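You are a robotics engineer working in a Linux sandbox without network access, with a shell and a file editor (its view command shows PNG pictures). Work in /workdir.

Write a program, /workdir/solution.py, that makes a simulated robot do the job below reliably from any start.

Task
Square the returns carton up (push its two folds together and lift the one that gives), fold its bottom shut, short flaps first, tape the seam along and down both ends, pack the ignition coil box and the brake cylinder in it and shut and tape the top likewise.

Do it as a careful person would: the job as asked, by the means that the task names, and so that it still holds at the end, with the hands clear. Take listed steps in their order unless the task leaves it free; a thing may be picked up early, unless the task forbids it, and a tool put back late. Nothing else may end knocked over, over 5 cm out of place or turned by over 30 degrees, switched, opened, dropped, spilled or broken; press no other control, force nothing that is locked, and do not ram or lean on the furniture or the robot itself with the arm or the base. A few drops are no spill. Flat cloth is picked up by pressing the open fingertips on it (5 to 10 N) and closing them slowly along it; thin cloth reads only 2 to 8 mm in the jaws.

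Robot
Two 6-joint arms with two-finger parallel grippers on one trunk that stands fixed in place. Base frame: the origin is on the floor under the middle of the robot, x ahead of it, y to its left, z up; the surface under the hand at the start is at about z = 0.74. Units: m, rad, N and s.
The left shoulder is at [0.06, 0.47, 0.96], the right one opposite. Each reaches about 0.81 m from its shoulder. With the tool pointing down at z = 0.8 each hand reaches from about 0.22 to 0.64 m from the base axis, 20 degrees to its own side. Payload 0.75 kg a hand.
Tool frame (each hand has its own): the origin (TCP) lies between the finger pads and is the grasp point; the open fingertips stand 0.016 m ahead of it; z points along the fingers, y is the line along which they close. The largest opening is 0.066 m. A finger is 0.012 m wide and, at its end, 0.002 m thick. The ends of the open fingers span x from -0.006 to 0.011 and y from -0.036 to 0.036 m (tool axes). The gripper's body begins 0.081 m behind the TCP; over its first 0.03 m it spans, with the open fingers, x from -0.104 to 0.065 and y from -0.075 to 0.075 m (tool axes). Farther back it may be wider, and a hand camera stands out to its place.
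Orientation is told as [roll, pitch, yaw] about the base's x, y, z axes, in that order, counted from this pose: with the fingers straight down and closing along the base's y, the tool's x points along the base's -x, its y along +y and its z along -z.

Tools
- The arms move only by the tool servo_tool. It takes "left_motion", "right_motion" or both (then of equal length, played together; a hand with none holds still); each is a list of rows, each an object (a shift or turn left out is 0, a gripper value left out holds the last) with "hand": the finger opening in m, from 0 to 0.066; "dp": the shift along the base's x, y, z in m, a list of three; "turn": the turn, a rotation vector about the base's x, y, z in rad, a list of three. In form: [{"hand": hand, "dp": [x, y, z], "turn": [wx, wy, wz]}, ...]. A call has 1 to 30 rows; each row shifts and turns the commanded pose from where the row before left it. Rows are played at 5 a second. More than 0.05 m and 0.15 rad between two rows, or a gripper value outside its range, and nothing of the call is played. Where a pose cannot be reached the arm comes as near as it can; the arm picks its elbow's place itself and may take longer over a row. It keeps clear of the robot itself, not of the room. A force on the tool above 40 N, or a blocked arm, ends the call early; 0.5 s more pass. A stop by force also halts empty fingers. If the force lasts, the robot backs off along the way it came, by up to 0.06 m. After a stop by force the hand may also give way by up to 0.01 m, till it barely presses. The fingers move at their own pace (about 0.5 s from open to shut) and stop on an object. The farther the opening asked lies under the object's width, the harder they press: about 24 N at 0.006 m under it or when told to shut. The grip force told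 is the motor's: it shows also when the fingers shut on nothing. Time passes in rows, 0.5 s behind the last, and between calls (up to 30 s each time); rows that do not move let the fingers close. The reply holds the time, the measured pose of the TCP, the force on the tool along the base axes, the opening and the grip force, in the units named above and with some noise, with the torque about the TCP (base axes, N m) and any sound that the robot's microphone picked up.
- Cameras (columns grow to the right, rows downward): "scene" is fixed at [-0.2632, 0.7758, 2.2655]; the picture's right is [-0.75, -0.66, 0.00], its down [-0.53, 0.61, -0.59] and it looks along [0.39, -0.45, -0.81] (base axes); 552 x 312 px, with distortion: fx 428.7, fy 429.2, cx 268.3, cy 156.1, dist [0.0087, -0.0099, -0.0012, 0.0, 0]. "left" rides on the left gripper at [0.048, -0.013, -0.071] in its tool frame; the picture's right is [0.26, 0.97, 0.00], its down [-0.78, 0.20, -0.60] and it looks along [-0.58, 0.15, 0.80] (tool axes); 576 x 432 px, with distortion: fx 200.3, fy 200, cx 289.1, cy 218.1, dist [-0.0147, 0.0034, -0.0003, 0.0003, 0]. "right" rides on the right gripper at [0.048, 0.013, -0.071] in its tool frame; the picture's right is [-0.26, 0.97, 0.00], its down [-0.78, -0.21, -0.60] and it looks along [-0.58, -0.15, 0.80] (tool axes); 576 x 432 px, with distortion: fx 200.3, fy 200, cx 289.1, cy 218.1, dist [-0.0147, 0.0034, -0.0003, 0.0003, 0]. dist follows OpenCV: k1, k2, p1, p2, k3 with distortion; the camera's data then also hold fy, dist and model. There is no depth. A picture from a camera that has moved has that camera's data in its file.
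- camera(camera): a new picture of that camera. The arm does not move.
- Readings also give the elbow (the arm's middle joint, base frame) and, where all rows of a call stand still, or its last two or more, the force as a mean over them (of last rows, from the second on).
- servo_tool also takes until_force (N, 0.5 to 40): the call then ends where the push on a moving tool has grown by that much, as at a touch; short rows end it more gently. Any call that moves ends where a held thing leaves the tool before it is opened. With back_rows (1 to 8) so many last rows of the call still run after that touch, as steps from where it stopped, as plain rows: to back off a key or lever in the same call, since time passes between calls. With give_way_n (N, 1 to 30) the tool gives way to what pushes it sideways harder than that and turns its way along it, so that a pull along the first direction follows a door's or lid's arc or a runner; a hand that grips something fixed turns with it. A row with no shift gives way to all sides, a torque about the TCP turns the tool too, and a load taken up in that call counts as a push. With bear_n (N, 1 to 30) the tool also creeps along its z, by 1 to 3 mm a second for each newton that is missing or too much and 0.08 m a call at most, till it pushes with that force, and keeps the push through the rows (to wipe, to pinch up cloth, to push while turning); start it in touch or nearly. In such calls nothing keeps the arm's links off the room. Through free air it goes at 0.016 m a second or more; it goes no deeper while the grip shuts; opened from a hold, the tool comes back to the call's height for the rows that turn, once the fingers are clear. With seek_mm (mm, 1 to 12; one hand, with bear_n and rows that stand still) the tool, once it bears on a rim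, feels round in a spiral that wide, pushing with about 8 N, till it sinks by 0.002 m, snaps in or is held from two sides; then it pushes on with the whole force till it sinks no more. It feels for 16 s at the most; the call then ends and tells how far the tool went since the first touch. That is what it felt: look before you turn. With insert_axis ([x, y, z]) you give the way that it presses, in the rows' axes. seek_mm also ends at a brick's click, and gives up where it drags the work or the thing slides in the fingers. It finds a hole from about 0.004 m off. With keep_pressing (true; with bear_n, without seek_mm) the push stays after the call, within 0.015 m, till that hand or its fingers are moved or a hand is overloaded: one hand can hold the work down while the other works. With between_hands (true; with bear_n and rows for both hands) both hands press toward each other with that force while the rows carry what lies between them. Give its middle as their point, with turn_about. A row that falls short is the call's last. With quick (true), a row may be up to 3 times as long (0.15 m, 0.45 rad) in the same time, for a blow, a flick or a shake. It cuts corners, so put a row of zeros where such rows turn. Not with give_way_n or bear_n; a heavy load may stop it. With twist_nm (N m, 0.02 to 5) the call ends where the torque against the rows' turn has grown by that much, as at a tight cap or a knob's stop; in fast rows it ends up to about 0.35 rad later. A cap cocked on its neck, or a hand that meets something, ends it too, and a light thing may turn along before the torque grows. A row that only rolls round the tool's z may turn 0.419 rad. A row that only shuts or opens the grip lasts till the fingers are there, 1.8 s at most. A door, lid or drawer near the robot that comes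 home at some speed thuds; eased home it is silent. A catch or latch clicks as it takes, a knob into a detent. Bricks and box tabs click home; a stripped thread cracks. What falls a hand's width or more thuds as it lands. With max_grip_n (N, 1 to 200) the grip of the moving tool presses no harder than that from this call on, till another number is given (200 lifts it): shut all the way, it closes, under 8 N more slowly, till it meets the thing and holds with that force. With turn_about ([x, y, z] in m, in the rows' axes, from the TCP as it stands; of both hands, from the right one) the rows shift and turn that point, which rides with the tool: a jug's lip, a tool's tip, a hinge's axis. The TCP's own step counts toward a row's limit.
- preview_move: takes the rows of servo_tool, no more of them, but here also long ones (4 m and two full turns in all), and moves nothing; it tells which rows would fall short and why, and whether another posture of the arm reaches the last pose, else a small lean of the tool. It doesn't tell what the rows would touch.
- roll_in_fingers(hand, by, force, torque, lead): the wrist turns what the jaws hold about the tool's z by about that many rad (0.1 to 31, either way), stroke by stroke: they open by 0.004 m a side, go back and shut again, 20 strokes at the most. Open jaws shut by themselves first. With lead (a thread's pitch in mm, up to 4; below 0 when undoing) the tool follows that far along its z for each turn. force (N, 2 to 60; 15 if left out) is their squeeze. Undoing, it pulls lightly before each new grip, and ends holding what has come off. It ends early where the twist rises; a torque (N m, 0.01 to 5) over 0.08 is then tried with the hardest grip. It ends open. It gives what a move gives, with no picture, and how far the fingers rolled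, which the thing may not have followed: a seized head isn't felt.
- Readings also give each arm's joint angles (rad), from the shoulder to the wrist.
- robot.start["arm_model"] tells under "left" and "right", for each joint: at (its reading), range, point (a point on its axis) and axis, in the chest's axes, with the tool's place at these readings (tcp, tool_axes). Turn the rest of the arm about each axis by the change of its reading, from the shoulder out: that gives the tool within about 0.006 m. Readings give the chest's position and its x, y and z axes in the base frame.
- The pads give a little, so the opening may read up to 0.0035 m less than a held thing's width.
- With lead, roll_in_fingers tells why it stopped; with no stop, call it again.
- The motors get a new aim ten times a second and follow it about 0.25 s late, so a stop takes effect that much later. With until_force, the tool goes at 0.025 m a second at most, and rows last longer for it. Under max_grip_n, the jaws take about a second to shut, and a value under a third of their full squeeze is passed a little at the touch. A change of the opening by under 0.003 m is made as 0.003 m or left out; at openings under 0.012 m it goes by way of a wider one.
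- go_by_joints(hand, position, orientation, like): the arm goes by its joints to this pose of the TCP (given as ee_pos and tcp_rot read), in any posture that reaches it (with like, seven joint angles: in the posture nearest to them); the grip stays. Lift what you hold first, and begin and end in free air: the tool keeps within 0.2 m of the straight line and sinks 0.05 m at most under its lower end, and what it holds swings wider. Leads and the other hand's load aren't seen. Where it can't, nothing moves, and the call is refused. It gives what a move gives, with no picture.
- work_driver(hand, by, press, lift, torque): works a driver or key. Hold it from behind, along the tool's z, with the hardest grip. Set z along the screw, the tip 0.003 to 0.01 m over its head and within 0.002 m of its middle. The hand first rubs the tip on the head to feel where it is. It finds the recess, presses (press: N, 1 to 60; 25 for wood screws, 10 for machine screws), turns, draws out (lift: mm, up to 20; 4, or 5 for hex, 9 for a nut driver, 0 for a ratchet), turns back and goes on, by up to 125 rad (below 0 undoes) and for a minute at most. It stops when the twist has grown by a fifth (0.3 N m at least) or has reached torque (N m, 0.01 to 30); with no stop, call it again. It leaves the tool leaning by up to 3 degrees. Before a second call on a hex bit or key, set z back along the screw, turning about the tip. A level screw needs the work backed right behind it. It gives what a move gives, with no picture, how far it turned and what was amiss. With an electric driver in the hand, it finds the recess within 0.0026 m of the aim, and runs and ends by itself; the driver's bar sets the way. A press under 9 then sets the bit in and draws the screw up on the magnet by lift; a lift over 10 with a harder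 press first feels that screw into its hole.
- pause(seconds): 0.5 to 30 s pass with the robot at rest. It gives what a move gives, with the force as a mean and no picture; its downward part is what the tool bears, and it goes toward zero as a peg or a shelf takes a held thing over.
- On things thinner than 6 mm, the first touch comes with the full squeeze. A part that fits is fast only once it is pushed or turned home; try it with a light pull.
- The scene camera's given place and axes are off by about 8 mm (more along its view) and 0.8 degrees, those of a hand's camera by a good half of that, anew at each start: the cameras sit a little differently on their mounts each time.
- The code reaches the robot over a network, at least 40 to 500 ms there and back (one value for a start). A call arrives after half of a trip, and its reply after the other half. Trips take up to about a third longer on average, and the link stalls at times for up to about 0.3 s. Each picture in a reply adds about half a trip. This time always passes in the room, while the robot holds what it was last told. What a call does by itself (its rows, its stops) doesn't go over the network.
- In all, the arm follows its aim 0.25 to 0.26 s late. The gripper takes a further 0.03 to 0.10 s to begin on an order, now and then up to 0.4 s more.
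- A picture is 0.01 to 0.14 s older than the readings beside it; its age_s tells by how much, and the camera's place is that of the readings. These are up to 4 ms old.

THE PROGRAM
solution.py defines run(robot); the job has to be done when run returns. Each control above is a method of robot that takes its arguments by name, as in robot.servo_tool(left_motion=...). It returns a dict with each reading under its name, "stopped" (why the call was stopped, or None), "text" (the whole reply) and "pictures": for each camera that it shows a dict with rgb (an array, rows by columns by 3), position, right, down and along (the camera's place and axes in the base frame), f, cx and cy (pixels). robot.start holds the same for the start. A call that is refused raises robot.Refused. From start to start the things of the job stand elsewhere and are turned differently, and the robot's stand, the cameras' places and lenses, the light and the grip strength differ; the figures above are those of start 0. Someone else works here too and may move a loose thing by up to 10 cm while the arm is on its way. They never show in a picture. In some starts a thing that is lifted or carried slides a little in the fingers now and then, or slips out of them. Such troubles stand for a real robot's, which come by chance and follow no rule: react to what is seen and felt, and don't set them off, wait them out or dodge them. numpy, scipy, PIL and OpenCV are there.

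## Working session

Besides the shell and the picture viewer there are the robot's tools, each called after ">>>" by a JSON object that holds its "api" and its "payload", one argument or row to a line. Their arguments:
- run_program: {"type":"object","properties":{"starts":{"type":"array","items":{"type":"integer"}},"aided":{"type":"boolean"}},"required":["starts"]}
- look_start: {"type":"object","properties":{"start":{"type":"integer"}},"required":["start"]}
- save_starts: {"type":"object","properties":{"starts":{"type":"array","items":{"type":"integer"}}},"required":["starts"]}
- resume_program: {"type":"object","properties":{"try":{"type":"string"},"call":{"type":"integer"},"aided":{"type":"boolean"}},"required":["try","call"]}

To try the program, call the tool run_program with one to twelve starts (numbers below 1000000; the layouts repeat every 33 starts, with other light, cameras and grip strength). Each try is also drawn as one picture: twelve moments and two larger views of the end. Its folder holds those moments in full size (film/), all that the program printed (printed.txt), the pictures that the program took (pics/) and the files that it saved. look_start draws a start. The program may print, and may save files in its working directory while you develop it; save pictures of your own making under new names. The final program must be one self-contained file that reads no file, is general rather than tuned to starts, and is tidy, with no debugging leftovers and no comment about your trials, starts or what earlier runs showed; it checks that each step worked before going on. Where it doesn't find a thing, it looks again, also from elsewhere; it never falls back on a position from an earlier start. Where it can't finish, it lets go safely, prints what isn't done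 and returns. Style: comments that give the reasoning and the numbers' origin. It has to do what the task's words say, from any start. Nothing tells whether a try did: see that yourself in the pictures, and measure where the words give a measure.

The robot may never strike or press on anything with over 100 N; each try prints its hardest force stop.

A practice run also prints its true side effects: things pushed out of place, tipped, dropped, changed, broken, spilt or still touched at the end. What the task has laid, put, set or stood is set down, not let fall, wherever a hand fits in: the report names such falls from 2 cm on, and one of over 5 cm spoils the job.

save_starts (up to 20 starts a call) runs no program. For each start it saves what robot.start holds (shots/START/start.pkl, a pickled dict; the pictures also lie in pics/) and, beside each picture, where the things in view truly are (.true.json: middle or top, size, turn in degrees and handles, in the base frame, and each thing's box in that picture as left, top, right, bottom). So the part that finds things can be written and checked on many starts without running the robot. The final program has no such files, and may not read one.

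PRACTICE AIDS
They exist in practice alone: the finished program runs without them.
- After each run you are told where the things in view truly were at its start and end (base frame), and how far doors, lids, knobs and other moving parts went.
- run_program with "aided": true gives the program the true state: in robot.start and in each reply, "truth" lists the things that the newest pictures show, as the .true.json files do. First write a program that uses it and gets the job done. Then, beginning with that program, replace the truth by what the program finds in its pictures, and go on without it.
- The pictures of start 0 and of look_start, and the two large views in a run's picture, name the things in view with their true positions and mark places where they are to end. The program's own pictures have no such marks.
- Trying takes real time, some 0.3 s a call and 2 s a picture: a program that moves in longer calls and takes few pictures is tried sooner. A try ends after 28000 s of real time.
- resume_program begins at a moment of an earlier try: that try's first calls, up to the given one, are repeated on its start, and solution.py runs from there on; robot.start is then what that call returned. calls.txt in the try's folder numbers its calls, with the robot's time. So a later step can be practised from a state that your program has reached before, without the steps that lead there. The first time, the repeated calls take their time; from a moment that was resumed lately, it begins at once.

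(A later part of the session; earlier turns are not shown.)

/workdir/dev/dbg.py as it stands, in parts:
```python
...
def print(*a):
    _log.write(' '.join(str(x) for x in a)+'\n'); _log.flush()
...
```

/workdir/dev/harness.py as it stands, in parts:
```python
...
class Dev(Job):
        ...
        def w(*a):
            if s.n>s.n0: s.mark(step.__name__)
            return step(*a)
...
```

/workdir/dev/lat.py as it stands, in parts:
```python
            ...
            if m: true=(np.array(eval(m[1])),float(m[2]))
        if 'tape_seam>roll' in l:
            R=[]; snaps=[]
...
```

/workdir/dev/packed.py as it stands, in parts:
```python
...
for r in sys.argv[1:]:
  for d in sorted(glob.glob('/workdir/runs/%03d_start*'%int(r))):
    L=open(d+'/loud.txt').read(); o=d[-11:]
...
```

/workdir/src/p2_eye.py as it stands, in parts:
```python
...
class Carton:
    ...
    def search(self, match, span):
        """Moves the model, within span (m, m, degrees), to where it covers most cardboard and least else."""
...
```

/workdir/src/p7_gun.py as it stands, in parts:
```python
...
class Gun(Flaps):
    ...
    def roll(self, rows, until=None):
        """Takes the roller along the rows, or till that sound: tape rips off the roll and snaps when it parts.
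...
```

```bash
cd /workdir; awk '/===== 10/,0' runs/104_start37/log.txt | grep -E 'see_carton|^- ' | cut -c1-100 | tail -22; cat dev/v.py; ls runs/104_start29/view*.pkl | sed 's/.*view//; s/.pkl//' | sort -n | tail -14 | tr '\n' ' '; grep -h see_carton runs/104_*/log.txt | awk '{print $2}' | sort -n | head -12 | tr '\n' ' '
```

```text
  see_carton 0.84 114 [60, 93]
- crease_flaps #622 t1444
  see_carton 0.92 107 [79, 98, 98]
- place_for_taping #628 t1463
  see_carton 0.93 112 [104]
- place_for_taping #646 t1504
  see_carton 0.92 116 [106]
- lay_strip #654 t1529
  see_carton 0.95 110 [62, 99, 104]
- lay_strip #694 t1618
  see_carton 0.84 88 [71, 60, 60]
- lay_strip #717 t1668
  see_carton 0.85 91 [75, 66, 66]
- lay_strip #740 t1717
  see_carton 0.85 89 [73, 65, 65]
- lay_strip #763 t1767
  see_carton 0.81 104 [73, 79, 79]
- return_gun #803 t1863
- return_gun #812 t1896
- seal #817 t1907
  see_carton 0.88 122 [82, 100, 106]
- return_gun #843 t1981
# v.py run start cols scale by|from-to ... : sheet of dumped views
from env import *
run,st,cols,sc=int(sys.argv[1]),int(sys.argv[2]),int(sys.argv[3]),float(sys.argv[4]); ims=[]
for f in sorted(glob.glob('/workdir/runs/%03d_start%d/view*.pkl'%(run,st)),key=lambda f:int(f.split('view')[-1][:-4])):
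    n=int(f.split('view')[-1][:-4])
    if any(int(a.split('-')[0])<=n<=int(a.split('-')[-1]) for a in sys.argv[5:]):
        v=loadview(f); im=cv2.resize(v.rgb[:int(v.size[1]*.62),:,::-1],None,fx=sc,fy=sc,interpolation=cv2.INTER_AREA if sc<1 else cv2.INTER_CUBIC); cv2.putText(im,'%d %s'%(n,getattr(v,'hand','')),(3,14),0,.5,(0,255,255)); ims.append(im)
sheet(ims,cols)
1067 1069 1072 1074 1078 1081 1084 1087 1091 1095 1098 1101 1104 1106 0.42 0.54 0.59 0.65 0.67 0.69 0.69 0.7 0.7 0.7 0.7 0.71 
```

```bash
cd /workdir; sed -n '1,/^LONG, SHORT/p' src/p2_eye.py
```

```text
# ---------------------------------------------------------------------------------------------- pictures

TABLE = .74
TABLE_TOP = block((-1, -2, 0), (2, 2, TABLE))
PLATFORM = block((-.4, -.56, .78), (.185, .56, .85))  # the robot's own deck overhangs the table
DECK = [PLATFORM, *(block((0, y - .06, .85), (.12, y + .06, 1)) for y in (.47, -.47))]  # with the arms' feet


def colour_cast(hues):
    """How far the table's hue, the commonest one near green, lies from that in neutral light."""
    neutral = found = V(-.3, .18)
    for radius in (.2, .15, .12, .12):
        near = hues[norm(hues - found, axis=1) < radius]
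        found = np.median(near, 0) if len(near) else found
    return found - neutral


class View:
    """A picture with its lens. Its pose is the camera's place and its axes right, down, along."""

    def __init__(self, picture, cast=None):
        self.rgb = picture['rgb']
        self.size = V(*self.rgb.shape[1::-1])
        self.pose = V(*picture['position']), np.column_stack([picture[k] for k in ('right', 'down', 'along')])
        self.focus, self.centre = V(picture['f'], picture.get('fy', picture['f'])), V(picture['cx'], picture['cy'])
        self.distortion = V(*picture.get('dist', [0] * 5))
        self.hidden = []  # boxes that stand in the way
        # Ratios of the colours do not change with the brightness. Without the camera's cast, log(red / green) and
        # log(green / blue) are -0.3 and 0.18 on the table, 0.2 and 0.36 on cardboard and 0.5 and 1.1 on tape.
        r, g, b = np.log(cv2.GaussianBlur(self.rgb.astype(np.float32), (0, 0), .8) + 4).transpose(2, 0, 1)
        hues, self.light = np.stack([r - g, g - b], -1), (r + g + b) / 3
        self.cast = colour_cast(hues[self.light > 3.5]) if cast is None else cast
        self.red, self.yellow = np.float32(hues - self.cast).transpose(2, 0, 1)
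        self.card = np.clip((self.red + .3) / .5, 0, 1) * np.clip((self.red + self.yellow + .05) / .5, 0, 1)

    def pixels(self, points, pose=None):
        p, R = pose or self.pose
        d = (points - p) @ R
        x, y = (d[..., i] / np.maximum(d[..., 2], 1e-3) for i in (0, 1))
        k1, k2, p1, p2, k3 = self.distortion
        r = np.minimum(x * x + y * y, 5)
        gain = 1 + r * (k1 + r * (k2 + r * k3))
        bent = [x * gain + 2 * p1 * x * y + p2 * r, y * gain + 2 * p2 * x * y + p1 * r]
        return np.stack(bent, -1) * self.focus + self.centre

    def rays(self, uv, pose=None):
        flat = cv2.undistortPoints(((uv - self.centre) / self.focus).reshape(-1, 1, 2), np.eye(3), self.distortion)
        d = np.c_[flat[:, 0], np.ones(len(uv))] @ (pose or self.pose)[1].T
        return d / norm(d, axis=1, keepdims=True)

    def shows(self, uv, margin=5):
        return ((uv > margin) & (uv < self.size - 1 - margin)).all(-1)

    def paint(self, solids, shrink):
        """A picture, shrunk by that much, of convex solids (points, number), with the nearer ones on top."""
        picture, (eye, R) = np.zeros((self.size[::-1] // shrink).astype(int), np.uint8), self.pose
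        for points, number in sorted(solids, key=lambda solid: -norm(solid[0].mean(0) - eye)):
            if ((points - eye) @ R[:, 2]).max() > .01:
                uv = np.clip((self.pixels(points) + .5) / shrink - .5, -2000, 2000)
                cv2.fillConvexPoly(picture, cv2.convexHull(np.int32(uv * 8)), number, shift=3)
        return picture

    def gains(self, colour, shrink, others=()):
        """From 1 where the picture has this colour to -1 where not; 0 where something may stand in the way."""
        image = cv2.resize(np.clip(colour(self), -1, 1), np.int32(self.size // shrink), interpolation=cv2.INTER_AREA)
        return image * (self.paint([(corners(box), 1) for box in [*self.hidden, *others]], shrink) == 0)

    def at(self, image, points):
        """What an image of this view's size holds where the points show; 0 outside it."""
        uv = self.pixels(points)
        return sample(image, uv) * self.shows(uv)


class Match:
    """Scores solids (points, colour) by the pixels of their colours that they cover in the views."""

    def __init__(self, views, colours, shrink, others=()):
        self.views, self.shrink, self.numbers = views, shrink, {c: i + 2 for i, c in enumerate(colours)}
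        self.gains = [[view.gains(colour, shrink, others) for colour in colours] for view in views]

    def covered(self, solids):
        solids = [(points, self.numbers.get(colour, 1)) for points, colour in solids]
        pictures = [view.paint(solids, self.shrink) for view in self.views]
        return np.concatenate([gain[picture == i + 2] for picture, gains in zip(pictures, self.gains)
                               for i, gain in enumerate(gains)])

    def best(self, solids, x, steps, span=0):
        """The x for which solids(x) score most, and that score: first on a grid within span, then by simplex."""
        def loss(k):
            return -self.covered(solids(x + steps * k)).sum()

        k = V(*min(itertools.product(*(np.arange(-n, n + 1) for n in np.floor(span / steps + 1e-6))), key=loss))
        for size in (.5, -.25):
            simplex = k + size * np.eye(len(x) + 1, len(x))
            k = minimize(loss, k, method='Nelder-Mead', options=dict(initial_simplex=simplex, xatol=.03, fatol=1e9)).x
        return x + steps * k, -loss(k)


def sample(image, uv):
    return map_coordinates(image, [uv[..., 1], uv[..., 0]], order=1, mode='nearest')


def cast(origin, rays, boxes):
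    """How far each ray goes till it meets one of the boxes, and that face's outward normal."""
    middle, axes, half = boxes
    start, d = np.einsum('bi,bij->bj', origin - middle, axes), np.einsum('ni,bij->nbj', rays, axes) + 1e-9
    enter = -start / d - half / abs(d)
    t = enter.max(2)
    t = np.where((t < (-start / d + half / abs(d)).min(2)) & (t > 0), t, np.inf)
    i, box = np.arange(len(rays)), t.argmin(1)
    axis = enter[i, box].argmax(1)
    return t[i, box], -axes[box, :, axis] * np.sign(d[i, box, axis])[:, None]


def edge_points(halves):
    """Points every 11 mm along the boxes' long edges: the box, the place in shares of its half sizes, the axis."""
    return stack([(box, np.roll([t, a, b], axis), axis) for box, half in enumerate(halves)
                  for axis in np.flatnonzero(half > .011)
                  for t in np.linspace(-1, 1, 2 * int(half[axis] / .0055) + 1)[1::2]
                  for a in (1, -1) for b in (1, -1)])


def located(boxes, points, chosen):
    box, share = points[0][chosen], points[1][chosen]
    return boxes[0][box] + np.einsum('nij,nj->ni', boxes[1][box], share * boxes[2][box])


def outline(view, pose, boxes, points):
    """The edge points that should show, their outward normals in the picture, and whether the room is behind
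    them (else it is a board that faces another way)."""
    (box, share, axis), eye = points, pose[0]
    i = np.arange(len(box))
    P, R = located(boxes, points, i), boxes[1][box]
    one, other = (R[i, :, (axis + k) % 3] * share[i, (axis + k) % 3, None] for k in (1, 2))
    uv = view.pixels(P, pose)
    rim = ((eye - P) * one).sum(1) * ((eye - P) * other).sum(1) < 0
    k = np.flatnonzero(rim & view.shows(uv) & ((P - eye) @ pose[1][:, 2] > .03))
    if not len(k):
        return k, np.zeros((0, 2)), np.zeros(0, bool)
    P, uv = P[k], uv[k]
    normal = (view.pixels(P + 1e-3 * R[k, :, axis[k]], pose) - uv)[:, ::-1] * V(1, -1)
    normal *= np.sign(((view.pixels(P + 1e-4 * (one + other)[k], pose) - uv) * normal).sum(1))[:, None]
    normal /= norm(normal, axis=1, keepdims=True) + 1e-12
    depth = norm(P - eye, axis=1)
    within, beside, beyond = (cast(eye, view.rays(uv + step * normal, pose), boxes) for step in (-4, 1, 4))
    free = np.isinf(beside[0]) & np.isinf(beyond[0])
    crease = np.isfinite(within[0] + beside[0] + beyond[0]) & ((within[1] * beyond[1]).sum(1) < .8)
    keep = (free | crease) & (cast(eye, (P - eye) / depth[:, None], boxes)[0] > depth - .0015)
    for step in (-5, 5):
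        keep &= cast(eye, view.rays(uv + step * normal, pose), stack(view.hidden + DECK))[0] > depth + .03
    return k[keep], normal[keep], free[keep]


def find_edges(view, uv, normal, free, reach):
    """How far out along each normal the edge really lies, and how well it shows (0: not at all). Against the
    room the cardboard's colour ends there; against another board the brightness changes."""
    steps = np.arange(-reach - 3., reach + 4)
    line, aside = uv[:, None] + steps[:, None] * normal[:, None], V(-1, 1) * normal[:, None, ::-1]
    card, light = (sum(sample(image, line + k * aside) for k in (-2, 0, 2)) / 3 for image in (view.card, view.light))
    fall = (card[:, :-6] + card[:, 1:-5] + 2 * card[:, 2:-4] - 2 * card[:, 4:-2] - card[:, 5:-1] - card[:, 6:]) / 4
    change = 4 * abs(light[:, 2:-4] - light[:, 4:-2]) * (np.minimum(card[:, :-6], card[:, 6:]) > .5)
    score, steps = np.where(free[:, None], fall, np.minimum(change, .5 + .1 * change)), steps[3:-3]
    i, j = np.arange(len(uv)), np.clip((score * (1 - .3 * (steps / reach) ** 2)).argmax(1), 1, len(steps) - 2)
    before, peak, after = score[i, j - 1], score[i, j], score[i, j + 1]
    found = (peak >= np.maximum(before, after)) & (peak > .18)
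    fine = found * .5 * (before - after) / np.minimum(before - 2 * peak + after, -1e-6)
    return steps[j] + fine, found * np.minimum(2 * peak, 1) * np.where(free, 1, .5)


def track(views, scene, guess, spread, reaches):
    """Fits scene(x) -> (boxes, the views' poses) to the edges in the views, looking for them within fewer pixels
    each round. The guess counts as right to within spread. Gives x, and for each view whether each point
    of the outline against the room was found within 1.5 pixels."""
    x, points = guess.copy(), edge_points(scene(guess)[0][2])

    def misses(x):
        boxes, poses = scene(x)
        return [((view.pixels(located(boxes, points, k), pose) - uv) * normal).sum(1)
                for view, pose, (k, normal, uv, _, _) in zip(views, poses, edges)]

    for reach in reaches:
        (boxes, poses), edges = scene(x), []
        for view, pose in zip(views, poses):
            k, normal, free = outline(view, pose, boxes, points)
            uv = view.pixels(located(boxes, points, k), pose)
            offset, weight = find_edges(view, uv, normal, free, reach)
            edges.append((k, normal, uv + offset[:, None] * normal, weight * (free | (reach <= 6)), free))
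        weight, miss, step = np.concatenate([e[3] for e in edges]), np.concatenate(misses(x)), 0 * x
        J = np.column_stack([(np.concatenate(misses(x + 1e-3 * d)) - miss) / 1e-3 for d in np.diag(spread)])
        for scale in np.geomspace(reach / 2, max(.7, reach / 8), 5):  # Geman-McClure: far misses count little
            w = weight / (1 + ((miss + J @ step) / scale) ** 2) ** 2 / (2 + scale ** 2)
            information = J.T @ (w[:, None] * J) + np.eye(len(x))
            step = -np.linalg.solve(information, J.T @ (w * miss) + (x - guess) / spread)
        x = x + step * spread
    hits = [((abs(miss) < 1.5) & (e[3] > 0))[e[4]] for miss, e in zip(misses(x), edges)]
    TRACE(views, scene(x), points, edges, misses(x))
    return x, hits


# ---------------------------------------------------------------------------------------------- the carton

# Inside length and width, thickness of the board, length of a flap, half the height of a wall; and how far
# the hinges of the long and the short flaps lie from the middle.
LONG, SHORT, BOARD, FLAP, HALF = .24, .17, .004, .085, .0505
```

```bash
cd /workdir/dev; python3 v.py 104 37 2 1.1 695-699; cp ../view/a.png ../view/b.png; python3 v.py 104 29 3 .9 1074-1101
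```

```text
(no output)
```

View /workdir/view/b.png

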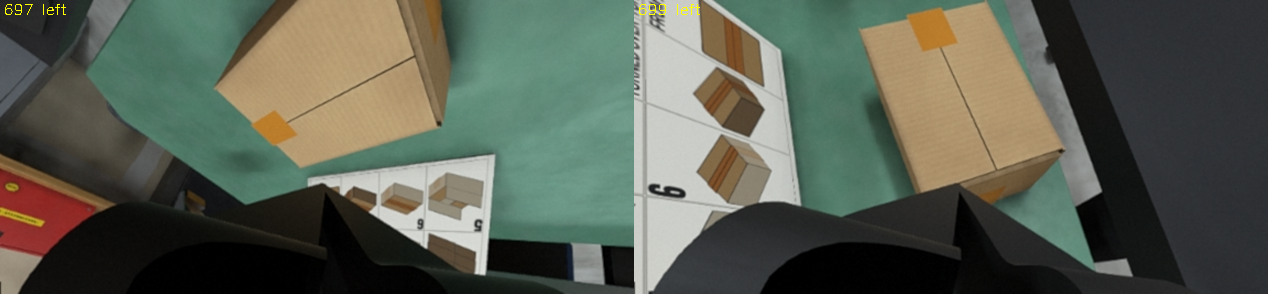

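View /workdir/view/a.png

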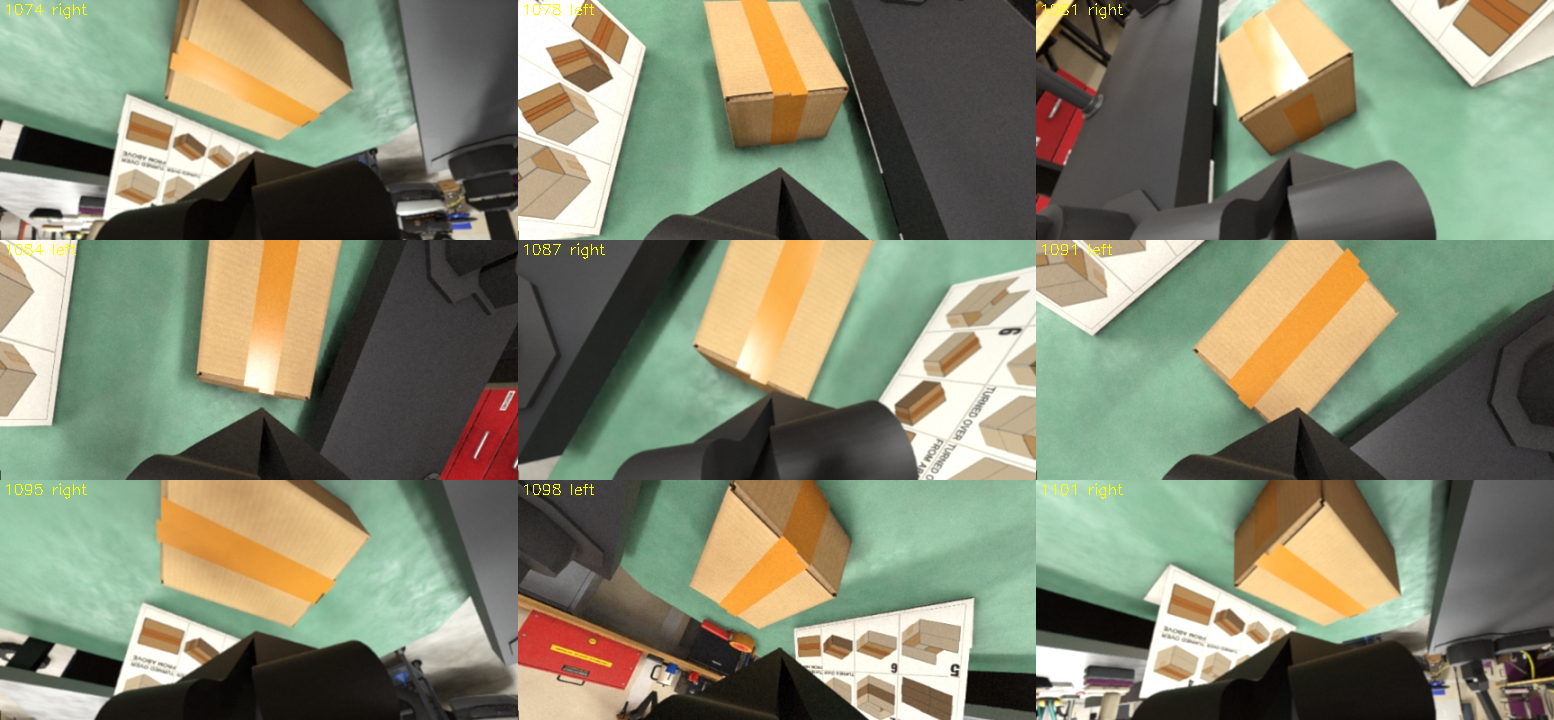

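```bash
cd /workdir; for s in 29 36; do echo == $s; awk '/===== 10/,0' runs/104_start$s/loud.txt | awk '/tape_seam>roll|tack>roll/{ if($2=="tack>roll"){n++; print} else {m++; if ((m-1)%25>=12) print} } /heard/{printf "   %s\n",$0}' | sed -E 's/ R\([^)]*\)//; s/ w[0-9.]+//g; s/tip [-0-9,]+//; s/ +heard: / ~/; s/tape_seam>roll/seam/' | awk '/^#/{printf "\n%s",$0; next}{printf " %s",$1}' | head -22 | cut -c1-120; echo; done; for d in runs/104_*; do echo -n "$(basename $d | cut -c10-): "; awk '/^  tape /{t=$0} /^- |=====/{if(t){printf "%s |",t; t=""}}' $d/log.txt | sed 's/  tape//g'; echo; done
```

```text
== 29

#830 tack>roll e-1,1,-1 F5,4,-1 p36.5 s-0.1  roller 3,-69,30 th72 ~rip
#831 tack>roll e0,0,3 F1,0,13 p36.8 s0.0  roller 5,-67,17 th71 ~rip
#832 tack>roll e-1,-1,2 F3,2,6 p35.6 s2.8  roller 7,-99,18 th70 ~rip
#833 tack>roll e-1,-1,0 F1,1,-2 p35.6 s0.3  roller 8,-139,16 th71
#834 tack>roll e-1,-1,1 F0,-1,1 p35.7 s-0.4  roller 9,-142,-10 th73 ~snap
#835 tack>roll e-2,-1,-2 F0,-3,0 p36.0 s-1.8  roller 4,-143,-25 th74 ~rip, ~rip ~rip ~rip ~rip, ~rip,
#865 seam e3,-1,1 F-5,3,1 p35.3 s6.3  roller 14,-105,18 th36
#866 seam e2,-1,0 F-4,4,-3 p34.9 s3.3  roller 13,-104,18 th35 ~snap
#867 seam e2,0,0 F-4,4,-5 p34.8 s-0.4  roller 14,-135,11 th37
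#868 seam e1,0,1 F-4,3,-5 p35.3 s-0.1  roller 12,-143,1 th36
#869 seam e1,0,0 F0,-1,-1 p34.9 s-0.5  roller 11,-140,-18 th36
#870 seam e0,2,0 F5,-8,-5 p34.8 s-1.9  roller 10,-135,-21 th37
#871 seam e-1,5,0 F-1,-2,-3 p33.9 s-5.4  roller 13,-134,-24 th38 ~rip
#872 seam e0,3,0 F-2,-1,-5 p35.5 s-7.3  roller 9,-134,-23 th38 ~rip
#873 seam e-1,1,-3 F1,-8,2 p36.4 s-7.0  roller 4,-133,-41 th37 ~snap,
#874 seam e-1,1,-2 F2,-8,0 p36.2 s-7.1  roller 5,-133,-61 th37 ~snap
#875 seam e-2,2,-1 F6,-9,-5 p36.4 s-7.7  roller 4,-136,-60 th50 NOTE ~rip
#1026 seam e1,1,0 F4,14,-2 p33.0 s1.0  roller 6,142,-43 th95
#1027 seam e-3,3,0 F-3,-5,-8 p32.5 s6.4  roller 5,142,-45 th95 ~rip ~rip ~rip ~rip, ~rip, ~rip, ~rip,
#1040 seam e1,1,1 F-4,4,-5 p32.6 s-0.6  roller 5,-129,8 th38
#1041 seam e-1,1,2 F-4,4,-5 p32.8 s-1.0  roller 1,-139,-4 th37

== 36

#864 tack>roll e2,-1,1 F3,2,0 p37.5 s-0.6  roller -16,-77,29 th72 ~rip
#865 tack>roll e1,-2,4 F2,0,14 p37.4 s-0.7  roller -14,-76,17 th72 ~rip
#866 tack>roll e-3,1,4 F1,4,8 p36.4 s1.4  roller -15,-106,17 th71
#867 tack>roll e0,-1,-1 F4,2,-3 p36.5 s0.2  roller -14,-143,12 th72
#868 tack>roll e-1,-1,1 F0,0,0 p37.0 s-0.6  roller -15,-145,-12 th73 ~snap
#869 tack>roll e-1,-2,-2 F0,-3,0 p36.8 s-1.9  roller -16,-149,-26 th75 ~rip ~rip ~rip ~rip ~rip, ~rip, ~rip, ~rip
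#899 seam e2,0,2 F-2,3,1 p35.2 s5.3  roller -7,-110,16 th37
#900 seam e2,-1,2 F-1,1,0 p35.7 s2.1  roller -9,-110,17 th36
#901 seam e1,-1,0 F-4,5,-4 p35.3 s-0.8  roller -10,-139,10 th38
#902 seam e0,1,-1 F-4,4,-5 p35.3 s-0.7  roller -12,-147,-1 th36
#903 seam e-1,1,-1 F0,-1,-1 p35.3 s-1.0  roller -13,-144,-18 th36
#904 seam e-1,3,-1 F4,-6,-6 p35.1 s-1.5  roller -14,-135,-19 th37 ~rip
#905 seam e-2,4,-1 F-2,-2,-1 p35.5 s-4.8  roller -15,-136,-20 th37
#906 seam e-2,4,-1 F-2,-2,-4 p34.7 s-6.8  roller -13,-136,-21 th37 ~rip
#907 seam e-2,2,-2 F2,-8,1 p35.5 s-6.4  roller -15,-135,-38 th36 ~snap,
#908 seam e-2,1,-2 F2,-7,2 p35.6 s-6.2  roller -16,-134,-57 th36 ~snap
#909 seam e-1,2,-2 F4,-9,-5 p35.5 s-6.2  roller -14,-134,-58 th49

27:  ######################## #### #### | ######################## #### #### |
29:  ######################## #### #### | ######:################# #### .### | ######################## #### .### |
31:  ######################## #### #### |
32:  ######################## #### #### | ######################## #### #### |
33:  ######################## #### #### | ######################## #### #### |
34:  ######################## #### #### | ######################## #### #### |
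35:  ######################## #### #### | ######################## #### #### |
36:  ######################## #### #### | ######################## #### #### |
37:  ######################## #### #### | ######################## #### #### |
39:  ######################## #### #### | ######################## #### #### |
49:  ######################## #### #### | ######################## #### #### |
55:  ######################## #### #### |
```

```bash
cd /workdir; cat > dev/strips.py <<'EOF'
"""strips.py runs: each strip's last rows: sounds and the roller's true place"""
import sys,glob,re
for r in sys.argv[1:]:
  for d in sorted(glob.glob('/workdir/runs/%03d_start*'%int(r))):
    rows=[]; h=''; out=[]
    for l in open(d+'/loud.txt'):
        if 'heard' in l: h+=''.join(w[0] for w in re.findall('rip|snap',l)).replace('rr','r').replace('rr','r').replace('rr','r').upper()[-3:]
        elif l.startswith('#'):
            m=re.search(r'tape_seam>roll.* p(\S+) s.*roller (-?\d+),(-?\d+),(-?\d+) th(\d+)',l)
            if m: rows.append((h,*m.groups()))
            h=''
        elif l.startswith('- ') and rows: out.append([rows,'']); rows=[]
        elif l.startswith('  tape ') and out: out[-1][1]=l[7:].strip()
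    for rows,t in out:
        k=[i for i,x in enumerate(rows) if int(x[3])<-120]
        if not k: print(d[-7:],'incomplete'); continue
        print(d[-7:],' '.join('%s/%s%s'%(x[3],x[4],x[0]) for x in rows[k[0]-3:k[0]+7]),'th',rows[k[0]][5],'x',rows[min(k[0]+4,len(rows)-1)][2],t[-4:] if set(t[:-4])<=set('# ') else t)
EOF
python3 dev/strips.py 104 101 98
```

```text
start27 -87/16R -111/17R -113/16 -141/10 -150/-2 -147/-19 -139/-19 -140/-22R -139/-22 -140/-39R th 38 x -8 ####
start27 -85/17R -111/16R -112/17 -141/9 -147/0 -142/-18 -135/-19 -135/-20R -135/-20 -135/-38R th 38 x -9 ####
start29 -67/16 -97/15 -101/16 -127/12 -141/0 -140/-5 -141/-5 -137/-5 -134/-5 -134/-6 th 36 x -35 
start29 -85/15R -109/15R -110/16 -138/11 -146/0 -142/-16 -140/-23 -139/-26 -137/-23R -136/-41R th 38 x -2 ####
start29 -78/17 -105/18 -104/18 -135/11S -143/1 -140/-18 -135/-21 -134/-24 -134/-23R -133/-41R th 37 x 13 ######:################# #### .###
start29 -72/16R -98/16R -100/16 -129/8 -139/-4 -135/-22 -132/-26 -134/-29 -133/-28SR -132/-45R th 38 x 4 .###
start31 -84/15R -108/15R -111/14 -137/11 -145/0 -143/-18 -134/-18 -135/-19R -135/-20 -135/-36R th 37 x 3 ####
start32 -79/15R -104/15R -105/16 -135/9 -143/-4 -141/-21 -137/-26 -136/-28 -135/-26R -136/-44R th 38 x 2 ####
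start32 -80/15R -107/15R -110/14 -134/10 -144/-2 -142/-20 -135/-23 -135/-25 -133/-23R -134/-41R th 38 x 9 ####
start33 -87/15R -111/15R -113/15 -137/10 -147/-1 -142/-17 -139/-21 -138/-21R -139/-21 -140/-40R th 37 x -5 ####
start33 -85/16R -110/16R -113/16 -141/9 -149/-2 -145/-18 -136/-19 -136/-20R -134/-19 -136/-37R th 37 x -3 ####
start34 -82/16R -109/16R -109/16 -136/10 -146/-1 -143/-18 -140/-22 -140/-21R -141/-22 -139/-38R th 37 x 6 ####
start34 -82/16R -108/16R -111/15 -137/10 -144/-1 -142/-17 -136/-21 -136/-20R -136/-20 -136/-37R th 37 x 5 ####
start35 -81/17R -108/16R -110/16 -143/6 -149/-5 -146/-20 -139/-24 -139/-24 -139/-24R -138/-40R th 38 x 2 ####
start35 -88/16R -112/16R -115/15 -144/8 -148/0 -147/-19 -132/-19 -134/-19 -134/-18 -133/-37R th 38 x -3 ####
start36 -86/16 -112/16 -115/15 -141/10 -151/-2 -148/-18 -139/-18 -139/-18 -138/-19 -138/-37 th 38 x -33 
start36 -87/15R -111/15R -111/15 -138/9 -149/-3 -146/-20 -139/-21 -137/-22 -138/-23R -137/-39R th 37 x -14 ####
start36 -81/17R -110/16R -110/17 -139/10 -147/-1 -144/-18 -135/-19 -136/-20R -136/-21 -135/-38R th 38 x -15 ####
start37 -83/13R -106/15R -107/15 -134/10 -144/-2 -141/-19 -134/-21R -135/-25 -134/-24 -134/-39R th 38 x -5 ####
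start37 -81/15R -108/15R -109/15 -136/10 -145/-2 -142/-19 -134/-22R -134/-27 -133/-24 -133/-40R th 38 x 5 ####
start39 -88/12R -108/13R -111/13 -138/9 -146/-2 -143/-19 -137/-24 -137/-26 -136/-27R -136/-44R th 38 x -3 ####
start39 -77/17R -104/16R -106/17 -136/5 -144/-5 -141/-22 -137/-26 -136/-28 -136/-28R -136/-46R th 38 x -14 ####
start49 -90/12R -113/12R -114/12 -136/12 -146/0 -142/-16 -134/-18R -135/-20 -135/-19R -135/-36 th 37 x 4 ####
start49 -82/17R -105/17R -107/17 -133/12 -142/0 -140/-17 -132/-18 -133/-23 -132/-22R -132/-37R th 37 x 10 ####
start55 -85/15R -109/14R -112/14 -140/9 -147/-1 -145/-20 -139/-22 -139/-22R -139/-22 -141/-40R th 38 x 5 ####
start25 -80/15R -104/17R -105/16 -134/11 -141/-1 -138/-16 -135/-20 -135/-21R -135/-20 -135/-37R th 37 x -1 ####
start25 -79/14R -106/14R -107/15 -131/12 -139/1 -135/-16 -136/-23 -136/-22R -135/-22 -135/-38R th 37 x 7 ####
start27 -84/16R -110/17R -111/16 -140/9 -147/-2 -145/-19 -139/-21 -141/-25R -140/-23 -139/-40R th 37 x -3 ####
start28 -89/16R -116/15R -117/15 -146/6 -154/-3 -148/-20 -140/-20 -138/-22 -138/-23R -138/-38R th 38 x -6 ####
start28 21/15R -43/15R -91/15R -157/-14R -142/-4 -155/2 -163/-8 -161/-28 -145/-27 -137/-20 th 48 x -3 ####
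start29 -83/17 -108/17 -109/16 -133/14S -143/-1 -141/-16 -138/-22 -137/-24 -137/-24R -136/-42R th 37 x 12 ######::################ #### .###
start29 -82/17R -108/16R -109/18 -137/12 -145/-1 -144/-18 -135/-20 -137/-23 -135/-21R -135/-37R th 38 x 2 ####
start31 -86/15R -109/16R -110/16 -139/11 -145/1 -143/-17 -136/-18 -135/-20R -137/-22 -135/-37R th 38 x 7 ####
start32 -82/17R -107/16R -109/15 -137/9 -145/-3 -142/-18 -138/-25 -139/-28R -139/-27 -137/-43R th 38 x 11 ####
start44 -79/15R -105/16R -107/18 -139/7 -147/-6 -145/-23 -137/-25 -137/-28 -136/-26R -135/-41R th 37 x 7 ####
start44 -84/14R -109/16R -110/15 -139/8 -147/-3 -143/-21 -135/-24 -136/-27 -136/-25R -137/-41R th 38 x 1 ####
_start5 -86/16R -113/15R -113/16 -142/10 -150/-3 -148/-21 -138/-21 -138/-21 -139/-20R -139/-38R th 37 x -3 ####
_start5 -86/16R -113/15R -113/16 -140/9 -149/-3 -148/-22 -135/-20 -136/-21R -136/-21 -135/-37R th 37 x 0 ####
start59 -79/14R -101/14R -104/14R -134/8 -143/-6 -141/-22 -139/-30 -140/-31SR -138/-31 -141/-46R th 37 x 3 .###
start59 -87/17R -114/15R -115/16 -142/9 -149/-2 -145/-16 -136/-17R -137/-18 -137/-18 -136/-36R th 38 x 2 ####
start59 -82/16R -108/17R -108/17 -141/9 -147/-2 -146/-20 -137/-22 -136/-25R -136/-25 -136/-40R th 38 x 0 ####
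start15 -89/17R -112/15R -114/16 -141/10 -148/1 -145/-15 -139/-16 -139/-16R -139/-17 -140/-35 th 37 x -5 ####
start15 -90/15R -113/16R -115/16 -141/11 -149/1 -146/-16 -135/-15 -135/-15R -135/-15 -138/-36 th 37 x -4 ####
start16 -86/14R -110/14R -112/14 -138/8 -144/-1 -144/-18 -136/-20 -136/-23 -135/-22R -136/-37 th 39 x 4 ####
start18 -79/15R -111/14R -112/14 -138/10 -145/-2 -144/-19 -134/-20 -135/-24 -134/-23R -135/-39R th 38 x 2 ####
start18 -83/16R -110/15R -111/15 -138/8 -145/-2 -142/-19 -134/-23 -135/-27 -134/-25R -133/-41R th 38 x -11 ####
start19 -85/15R -110/15R -112/15 -137/13 -143/1 -143/-18 -138/-18R -140/-20 -140/-19 -141/-36 th 37 x -4 ####
start19 -86/15R -113/16R -113/17 -140/12 -148/2 -145/-18 -138/-18 -138/-18R -138/-18 -137/-37R th 37 x -11 ####
start20 -85/16R -109/16R -111/16 -139/10 -146/-2 -143/-18 -138/-20 -138/-23R -137/-21 -137/-38R th 37 x -3 ####
start20 -83/16R -112/15R -113/15 -140/10 -149/-3 -144/-17 -132/-18 -133/-19R -133/-18 -133/-37R th 37 x -4 ####
start21 -83/16R -106/17R -110/16 -135/13 -144/1 -141/-15 -135/-19 -134/-18R -135/-19 -135/-37R th 37 x 3 ####
start21 -73/17R -101/16R -102/16 -129/10 -138/-3 -135/-19 -133/-25 -133/-30R -133/-29 -132/-45R th 37 x -5 ####
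start22 -87/15R -111/16R -114/15 -139/11 -148/-1 -146/-19 -138/-21 -138/-23 -139/-24R -137/-39R th 37 x 12 ####
start22 -79/16R -109/16R -110/17 -137/7 -146/-3 -142/-21 -136/-24 -135/-24 -134/-23R -134/-41R th 38 x 5 ####
start24 -87/16R -111/16R -115/15 -138/14 -146/3 -143/-13 -139/-17R -138/-17 -139/-18 -138/-36R th 37 x 2 ####
start24 -89/13R -114/14R -114/13 -137/13 -144/3 -142/-15 -135/-17 -136/-21R -136/-20 -135/-35 th 37 x -3 ####
start25 -81/16R -109/15R -110/15 -138/10 -145/-1 -143/-18 -133/-17R -133/-18 -134/-18 -134/-35 th 37 x 1 ####
start26 -86/14R -112/13R -114/14 -141/9 -149/-3 -147/-20 -138/-22R -138/-25 -139/-24 -140/-41R th 38 x 1 ####
start26 -86/15R -111/15R -113/14 -140/10 -148/0 -143/-18 -135/-19 -136/-22R -136/-21 -135/-38R th 38 x -2 ####
_start5 -88/17R -114/17R -117/17 -143/11 -152/0 -150/-19 -137/-17R -138/-19 -138/-19 -139/-36 th 37 x 0 ####
_start7 -91/14R -113/15R -115/14 -143/10 -149/-2 -147/-19 -138/-18 -140/-20R -139/-18 -138/-35R th 37 x -9 ####
_start7 -88/16R -115/16R -118/15 -143/7 -152/-3 -149/-20 -138/-21 -138/-21R -138/-21 -136/-38R th 38 x -14 ####
```

```bash
cd /workdir; for s in 29 36; do echo == $s; awk '/===== 5/,/===== 6/' runs/104_start$s/log.txt | grep -E 'grasp|gun  |tape |model|NOTE' | cut -c1-120 | tail -16 | head -12;  awk '/===== 5/,/===== 6/' runs/104_start$s/loud.txt | grep -E 'tape_seam' | head -16 | sed -E 's/ R\([^)]*\)//;  s/tape_seam>//' | cut -c1-120; done
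```

```text
== 29
  find tape gun [ 0.504  -0.6958  5.7019] 0 0.7
   model  c(319,-196,874) y9.5 W88.7 [ 1  1  1  0 80 93 84 93] | true c(313,-194,876) y9.9 W92.1 b:l96,r97,f90,b79 t:l0,
   model  c(319,-196,874) y9.6 W88.3 [ 1  1  1 -1 79 92 84 93] | true c(313,-194,876) y9.9 W92.1 b:l96,r97,f90,b79 t:l0,
   model  c(319,-196,874) y9.6 W88.5 [ 1  1  1 -1 79 93 84 93] | true c(313,-194,876) y9.9 W92.1 b:l96,r97,f90,b79 t:l0,
   model  c(319,-196,874) y9.6 W88.2 [ 1  1  1 -1 79 93 88 93] | true c(313,-194,876) y9.9 W92.1 b:l96,r97,f90,b79 t:l0,
  find tape gun [ 0.5035 -0.6987  5.7532] 0 0.75
  still there tape gun 0.62 2657
  see_grasp [ 44.2 -12.1 -12.8   1.2] 0.68
   gun   p39.3 s-0.2 tip -4,-4,6 w21.7 roller -20,-68,109 th72
   model  c(317,-197,875) y9.6 W88.7 [ 0  1  1  0 88 93 90 93] | true c(317,-194,876) y9.9 W92.1 b:l96,r97,f90,b90 t:l0,
  see_grasp [ 43.1 -11.7 -14.3   0.8] 0.72
   gun   p38.8 s-0.8 tip -4,-3,5 w21.7 roller 2,-74,120 th73
#337 anchor L(237,-157,951) e1,1,2 F0,-8,9 w0 l(296,-80,876) W88.4 b:l96,f79,b79 t:l0,f0,b2
#338 anchor L(237,-157,948) e1,1,5 F-1,5,25 w0 l(296,-80,876) W88.4 b:l96,f90,b79 t:l0,f0,b1
#339 fly e-3,0,0 F-1,-8,-8 w22 p37.5 s-1.7 tip 3,-5,10 w21.7 roller 5,161,-41 th94
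#340 roll e1,0,-2 F2,14,-1 w22 p37.6 s0.6 tip 3,-4,9 w21.7 roller 10,138,-43 th96
#341 roll e-1,1,-1 F-2,-6,-7 w23 p37.6 s5.5 tip 2,-4,9 w22.9 roller 9,136,-44 th96
#342 roll e-1,1,-1 F-1,-6,-9 w23 p38.0 s6.9 tip 1,-4,9 w23.2 roller 8,138,-45 th95
#343 roll e-1,0,-1 F-1,6,-9 w23 p37.3 s6.5 tip 2,-4,9 w23.2 roller 10,136,-25 th95
#344 roll e0,0,0 F0,6,-8 w23 p37.8 s6.5 tip 1,-5,10 w23.2 roller 10,136,-9 th93
#345 roll e3,0,1 F1,13,2 w22 p39.2 s1.6 tip 0,-4,9 w22.0 roller 4,136,-6 th89
#346 roll e3,1,-1 F0,8,-3 w22 p39.3 s1.4 tip 0,-4,9 w21.7 roller 0,135,10 th86
#347 roll e-1,1,0 F1,10,1 w22 p38.9 s1.2 tip -1,-3,9 w21.7 roller -2,128,20 th81
#348 roll e-3,4,1 F1,12,2 w22 p38.8 s3.1 tip -1,-3,9 w22.0 roller -3,127,20 th76
#349 roll e-4,4,-7 F-1,9,3 w23 p38.1 s5.8 tip 0,-3,8 w22.6 roller -5,137,4 th73
#350 roll e-6,13,-9 F2,15,1 w26 p40.4 s12.0 tip -4,-2,10 w26.4 roller -18,103,17 th56
#351 roll e1,0,-2 F2,4,5 w26 p44.1 s11.7 tip -5,-1,10 w26.0 roller -23,-6,17 th54
#352 roll e3,-2,-5 F0,2,2 w26 p44.6 s11.4 tip -5,-1,9 w25.7 roller -22,-67,16 th42
== 36
  find tape gun [ 0.5119 -0.798   4.6362] 0 0.76
   model  c(336,-200,875) y9.7 W90.8 [ 1  2  0  0 79 94 87 92] | true c(330,-200,876) y9.4 W89 b:l94,r97,f90,b79 t:l0,r0
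   model  c(336,-201,875) y9.6 W90.8 [ 1  2  0  0 79 94 87 92] | true c(330,-200,876) y9.4 W89 b:l94,r97,f90,b79 t:l0,r0
   model  c(336,-201,875) y9.6 W90.8 [ 1  2  0  0 79 94 87 92] | true c(330,-200,876) y9.4 W89 b:l94,r97,f90,b79 t:l0,r0
   model  c(336,-201,875) y9.6 W90.9 [ 1  2  0  0 79 94 87 92] | true c(330,-200,876) y9.4 W89 b:l94,r97,f90,b79 t:l0,r0
  find tape gun [ 0.5124 -0.7985  4.7578] 0 0.85
  still there tape gun 0.83 2618
  see_grasp [37.8 -7.3 -9.2 -0.3] 0.68
   gun   p38.5 s-0.6 tip 4,0,4 w21.6 roller -16,-81,117 th73
   model  c(337,-201,876) y9.4 W92.6 [ 1  2 -1  0 88 94 87 92] | true c(332,-202,876) y9.2 W89 b:l94,r97,f90,b91 t:l0,f-
  see_grasp [ 38.2 -10.   -7.6  -0.9] 0.66
   gun   p39.6 s-1.5 tip 1,0,3 w21.6 roller -23,-82,115 th74
#359 anchor L(256,-158,952) e0,-1,2 F0,-7,6 w0 c(332,-201,876) y9.7 W89 b:l93,r97,f79,b79 t:l0,f0,b2
#360 anchor L(258,-158,948) e1,-1,4 F0,-1,23 w0 c(332,-201,876) y9.7 W89 b:l93,r97,f90,b79 t:l0,f0,b2
#361 fly e-1,-2,0 F-3,-13,-10 w22 p38.1 s-1.3 tip 6,-1,4 w21.6 roller -16,157,-39 th94
#362 roll e0,0,-2 F4,17,1 w22 p37.8 s1.1 tip 6,0,3 w21.8 roller -14,138,-41 th95
#363 roll e-3,1,-2 F-4,-7,-11 w23 p37.6 s6.1 tip 5,0,4 w22.9 roller -17,138,-42 th95
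#364 roll e-5,2,-1 F-5,-9,-11 w23 p36.6 s5.7 tip 5,0,4 w22.9 roller -12,137,-22 th94
#365 roll e-4,2,-1 F1,15,-2 w23 p37.5 s5.8 tip 6,0,4 w22.9 roller -15,137,-5 th92
#366 roll e2,-2,1 F3,14,3 w22 p37.4 s3.2 tip 4,0,3 w22.1 roller -12,137,-3 th87
#367 roll e4,-2,1 F3,12,3 w22 p36.5 s1.3 tip 3,0,4 w21.6 roller -11,130,16 th86
#368 roll e-3,3,0 F3,13,4 w22 p36.7 s0.6 tip 4,-1,3 w21.6 roller -18,126,24 th81
#369 roll e2,-1,-3 F3,9,2 w22 p40.2 s0.4 tip 3,0,3 w21.6 roller -29,97,18 th81
#370 roll e3,-4,3 F1,5,12 w22 p41.1 s-0.4 tip 3,0,3 w21.6 roller -29,94,16 th81
#371 roll e1,-2,3 F1,4,10 w22 p41.0 s0.6 tip 4,0,4 w21.6 roller -31,21,16 th71
#372 roll e0,0,2 F2,4,9 w22 p41.0 s3.7 tip 4,0,4 w22.3 roller -33,-40,16 th62
#373 roll e0,-1,-1 F-1,1,8 w23 p41.0 s5.7 tip 4,1,5 w22.7 roller -32,-86,16 th46
#374 roll e1,-1,-1 F-2,3,2 w23 p41.2 s5.5 tip 4,0,5 w22.7 roller -33,-112,16 th37
```

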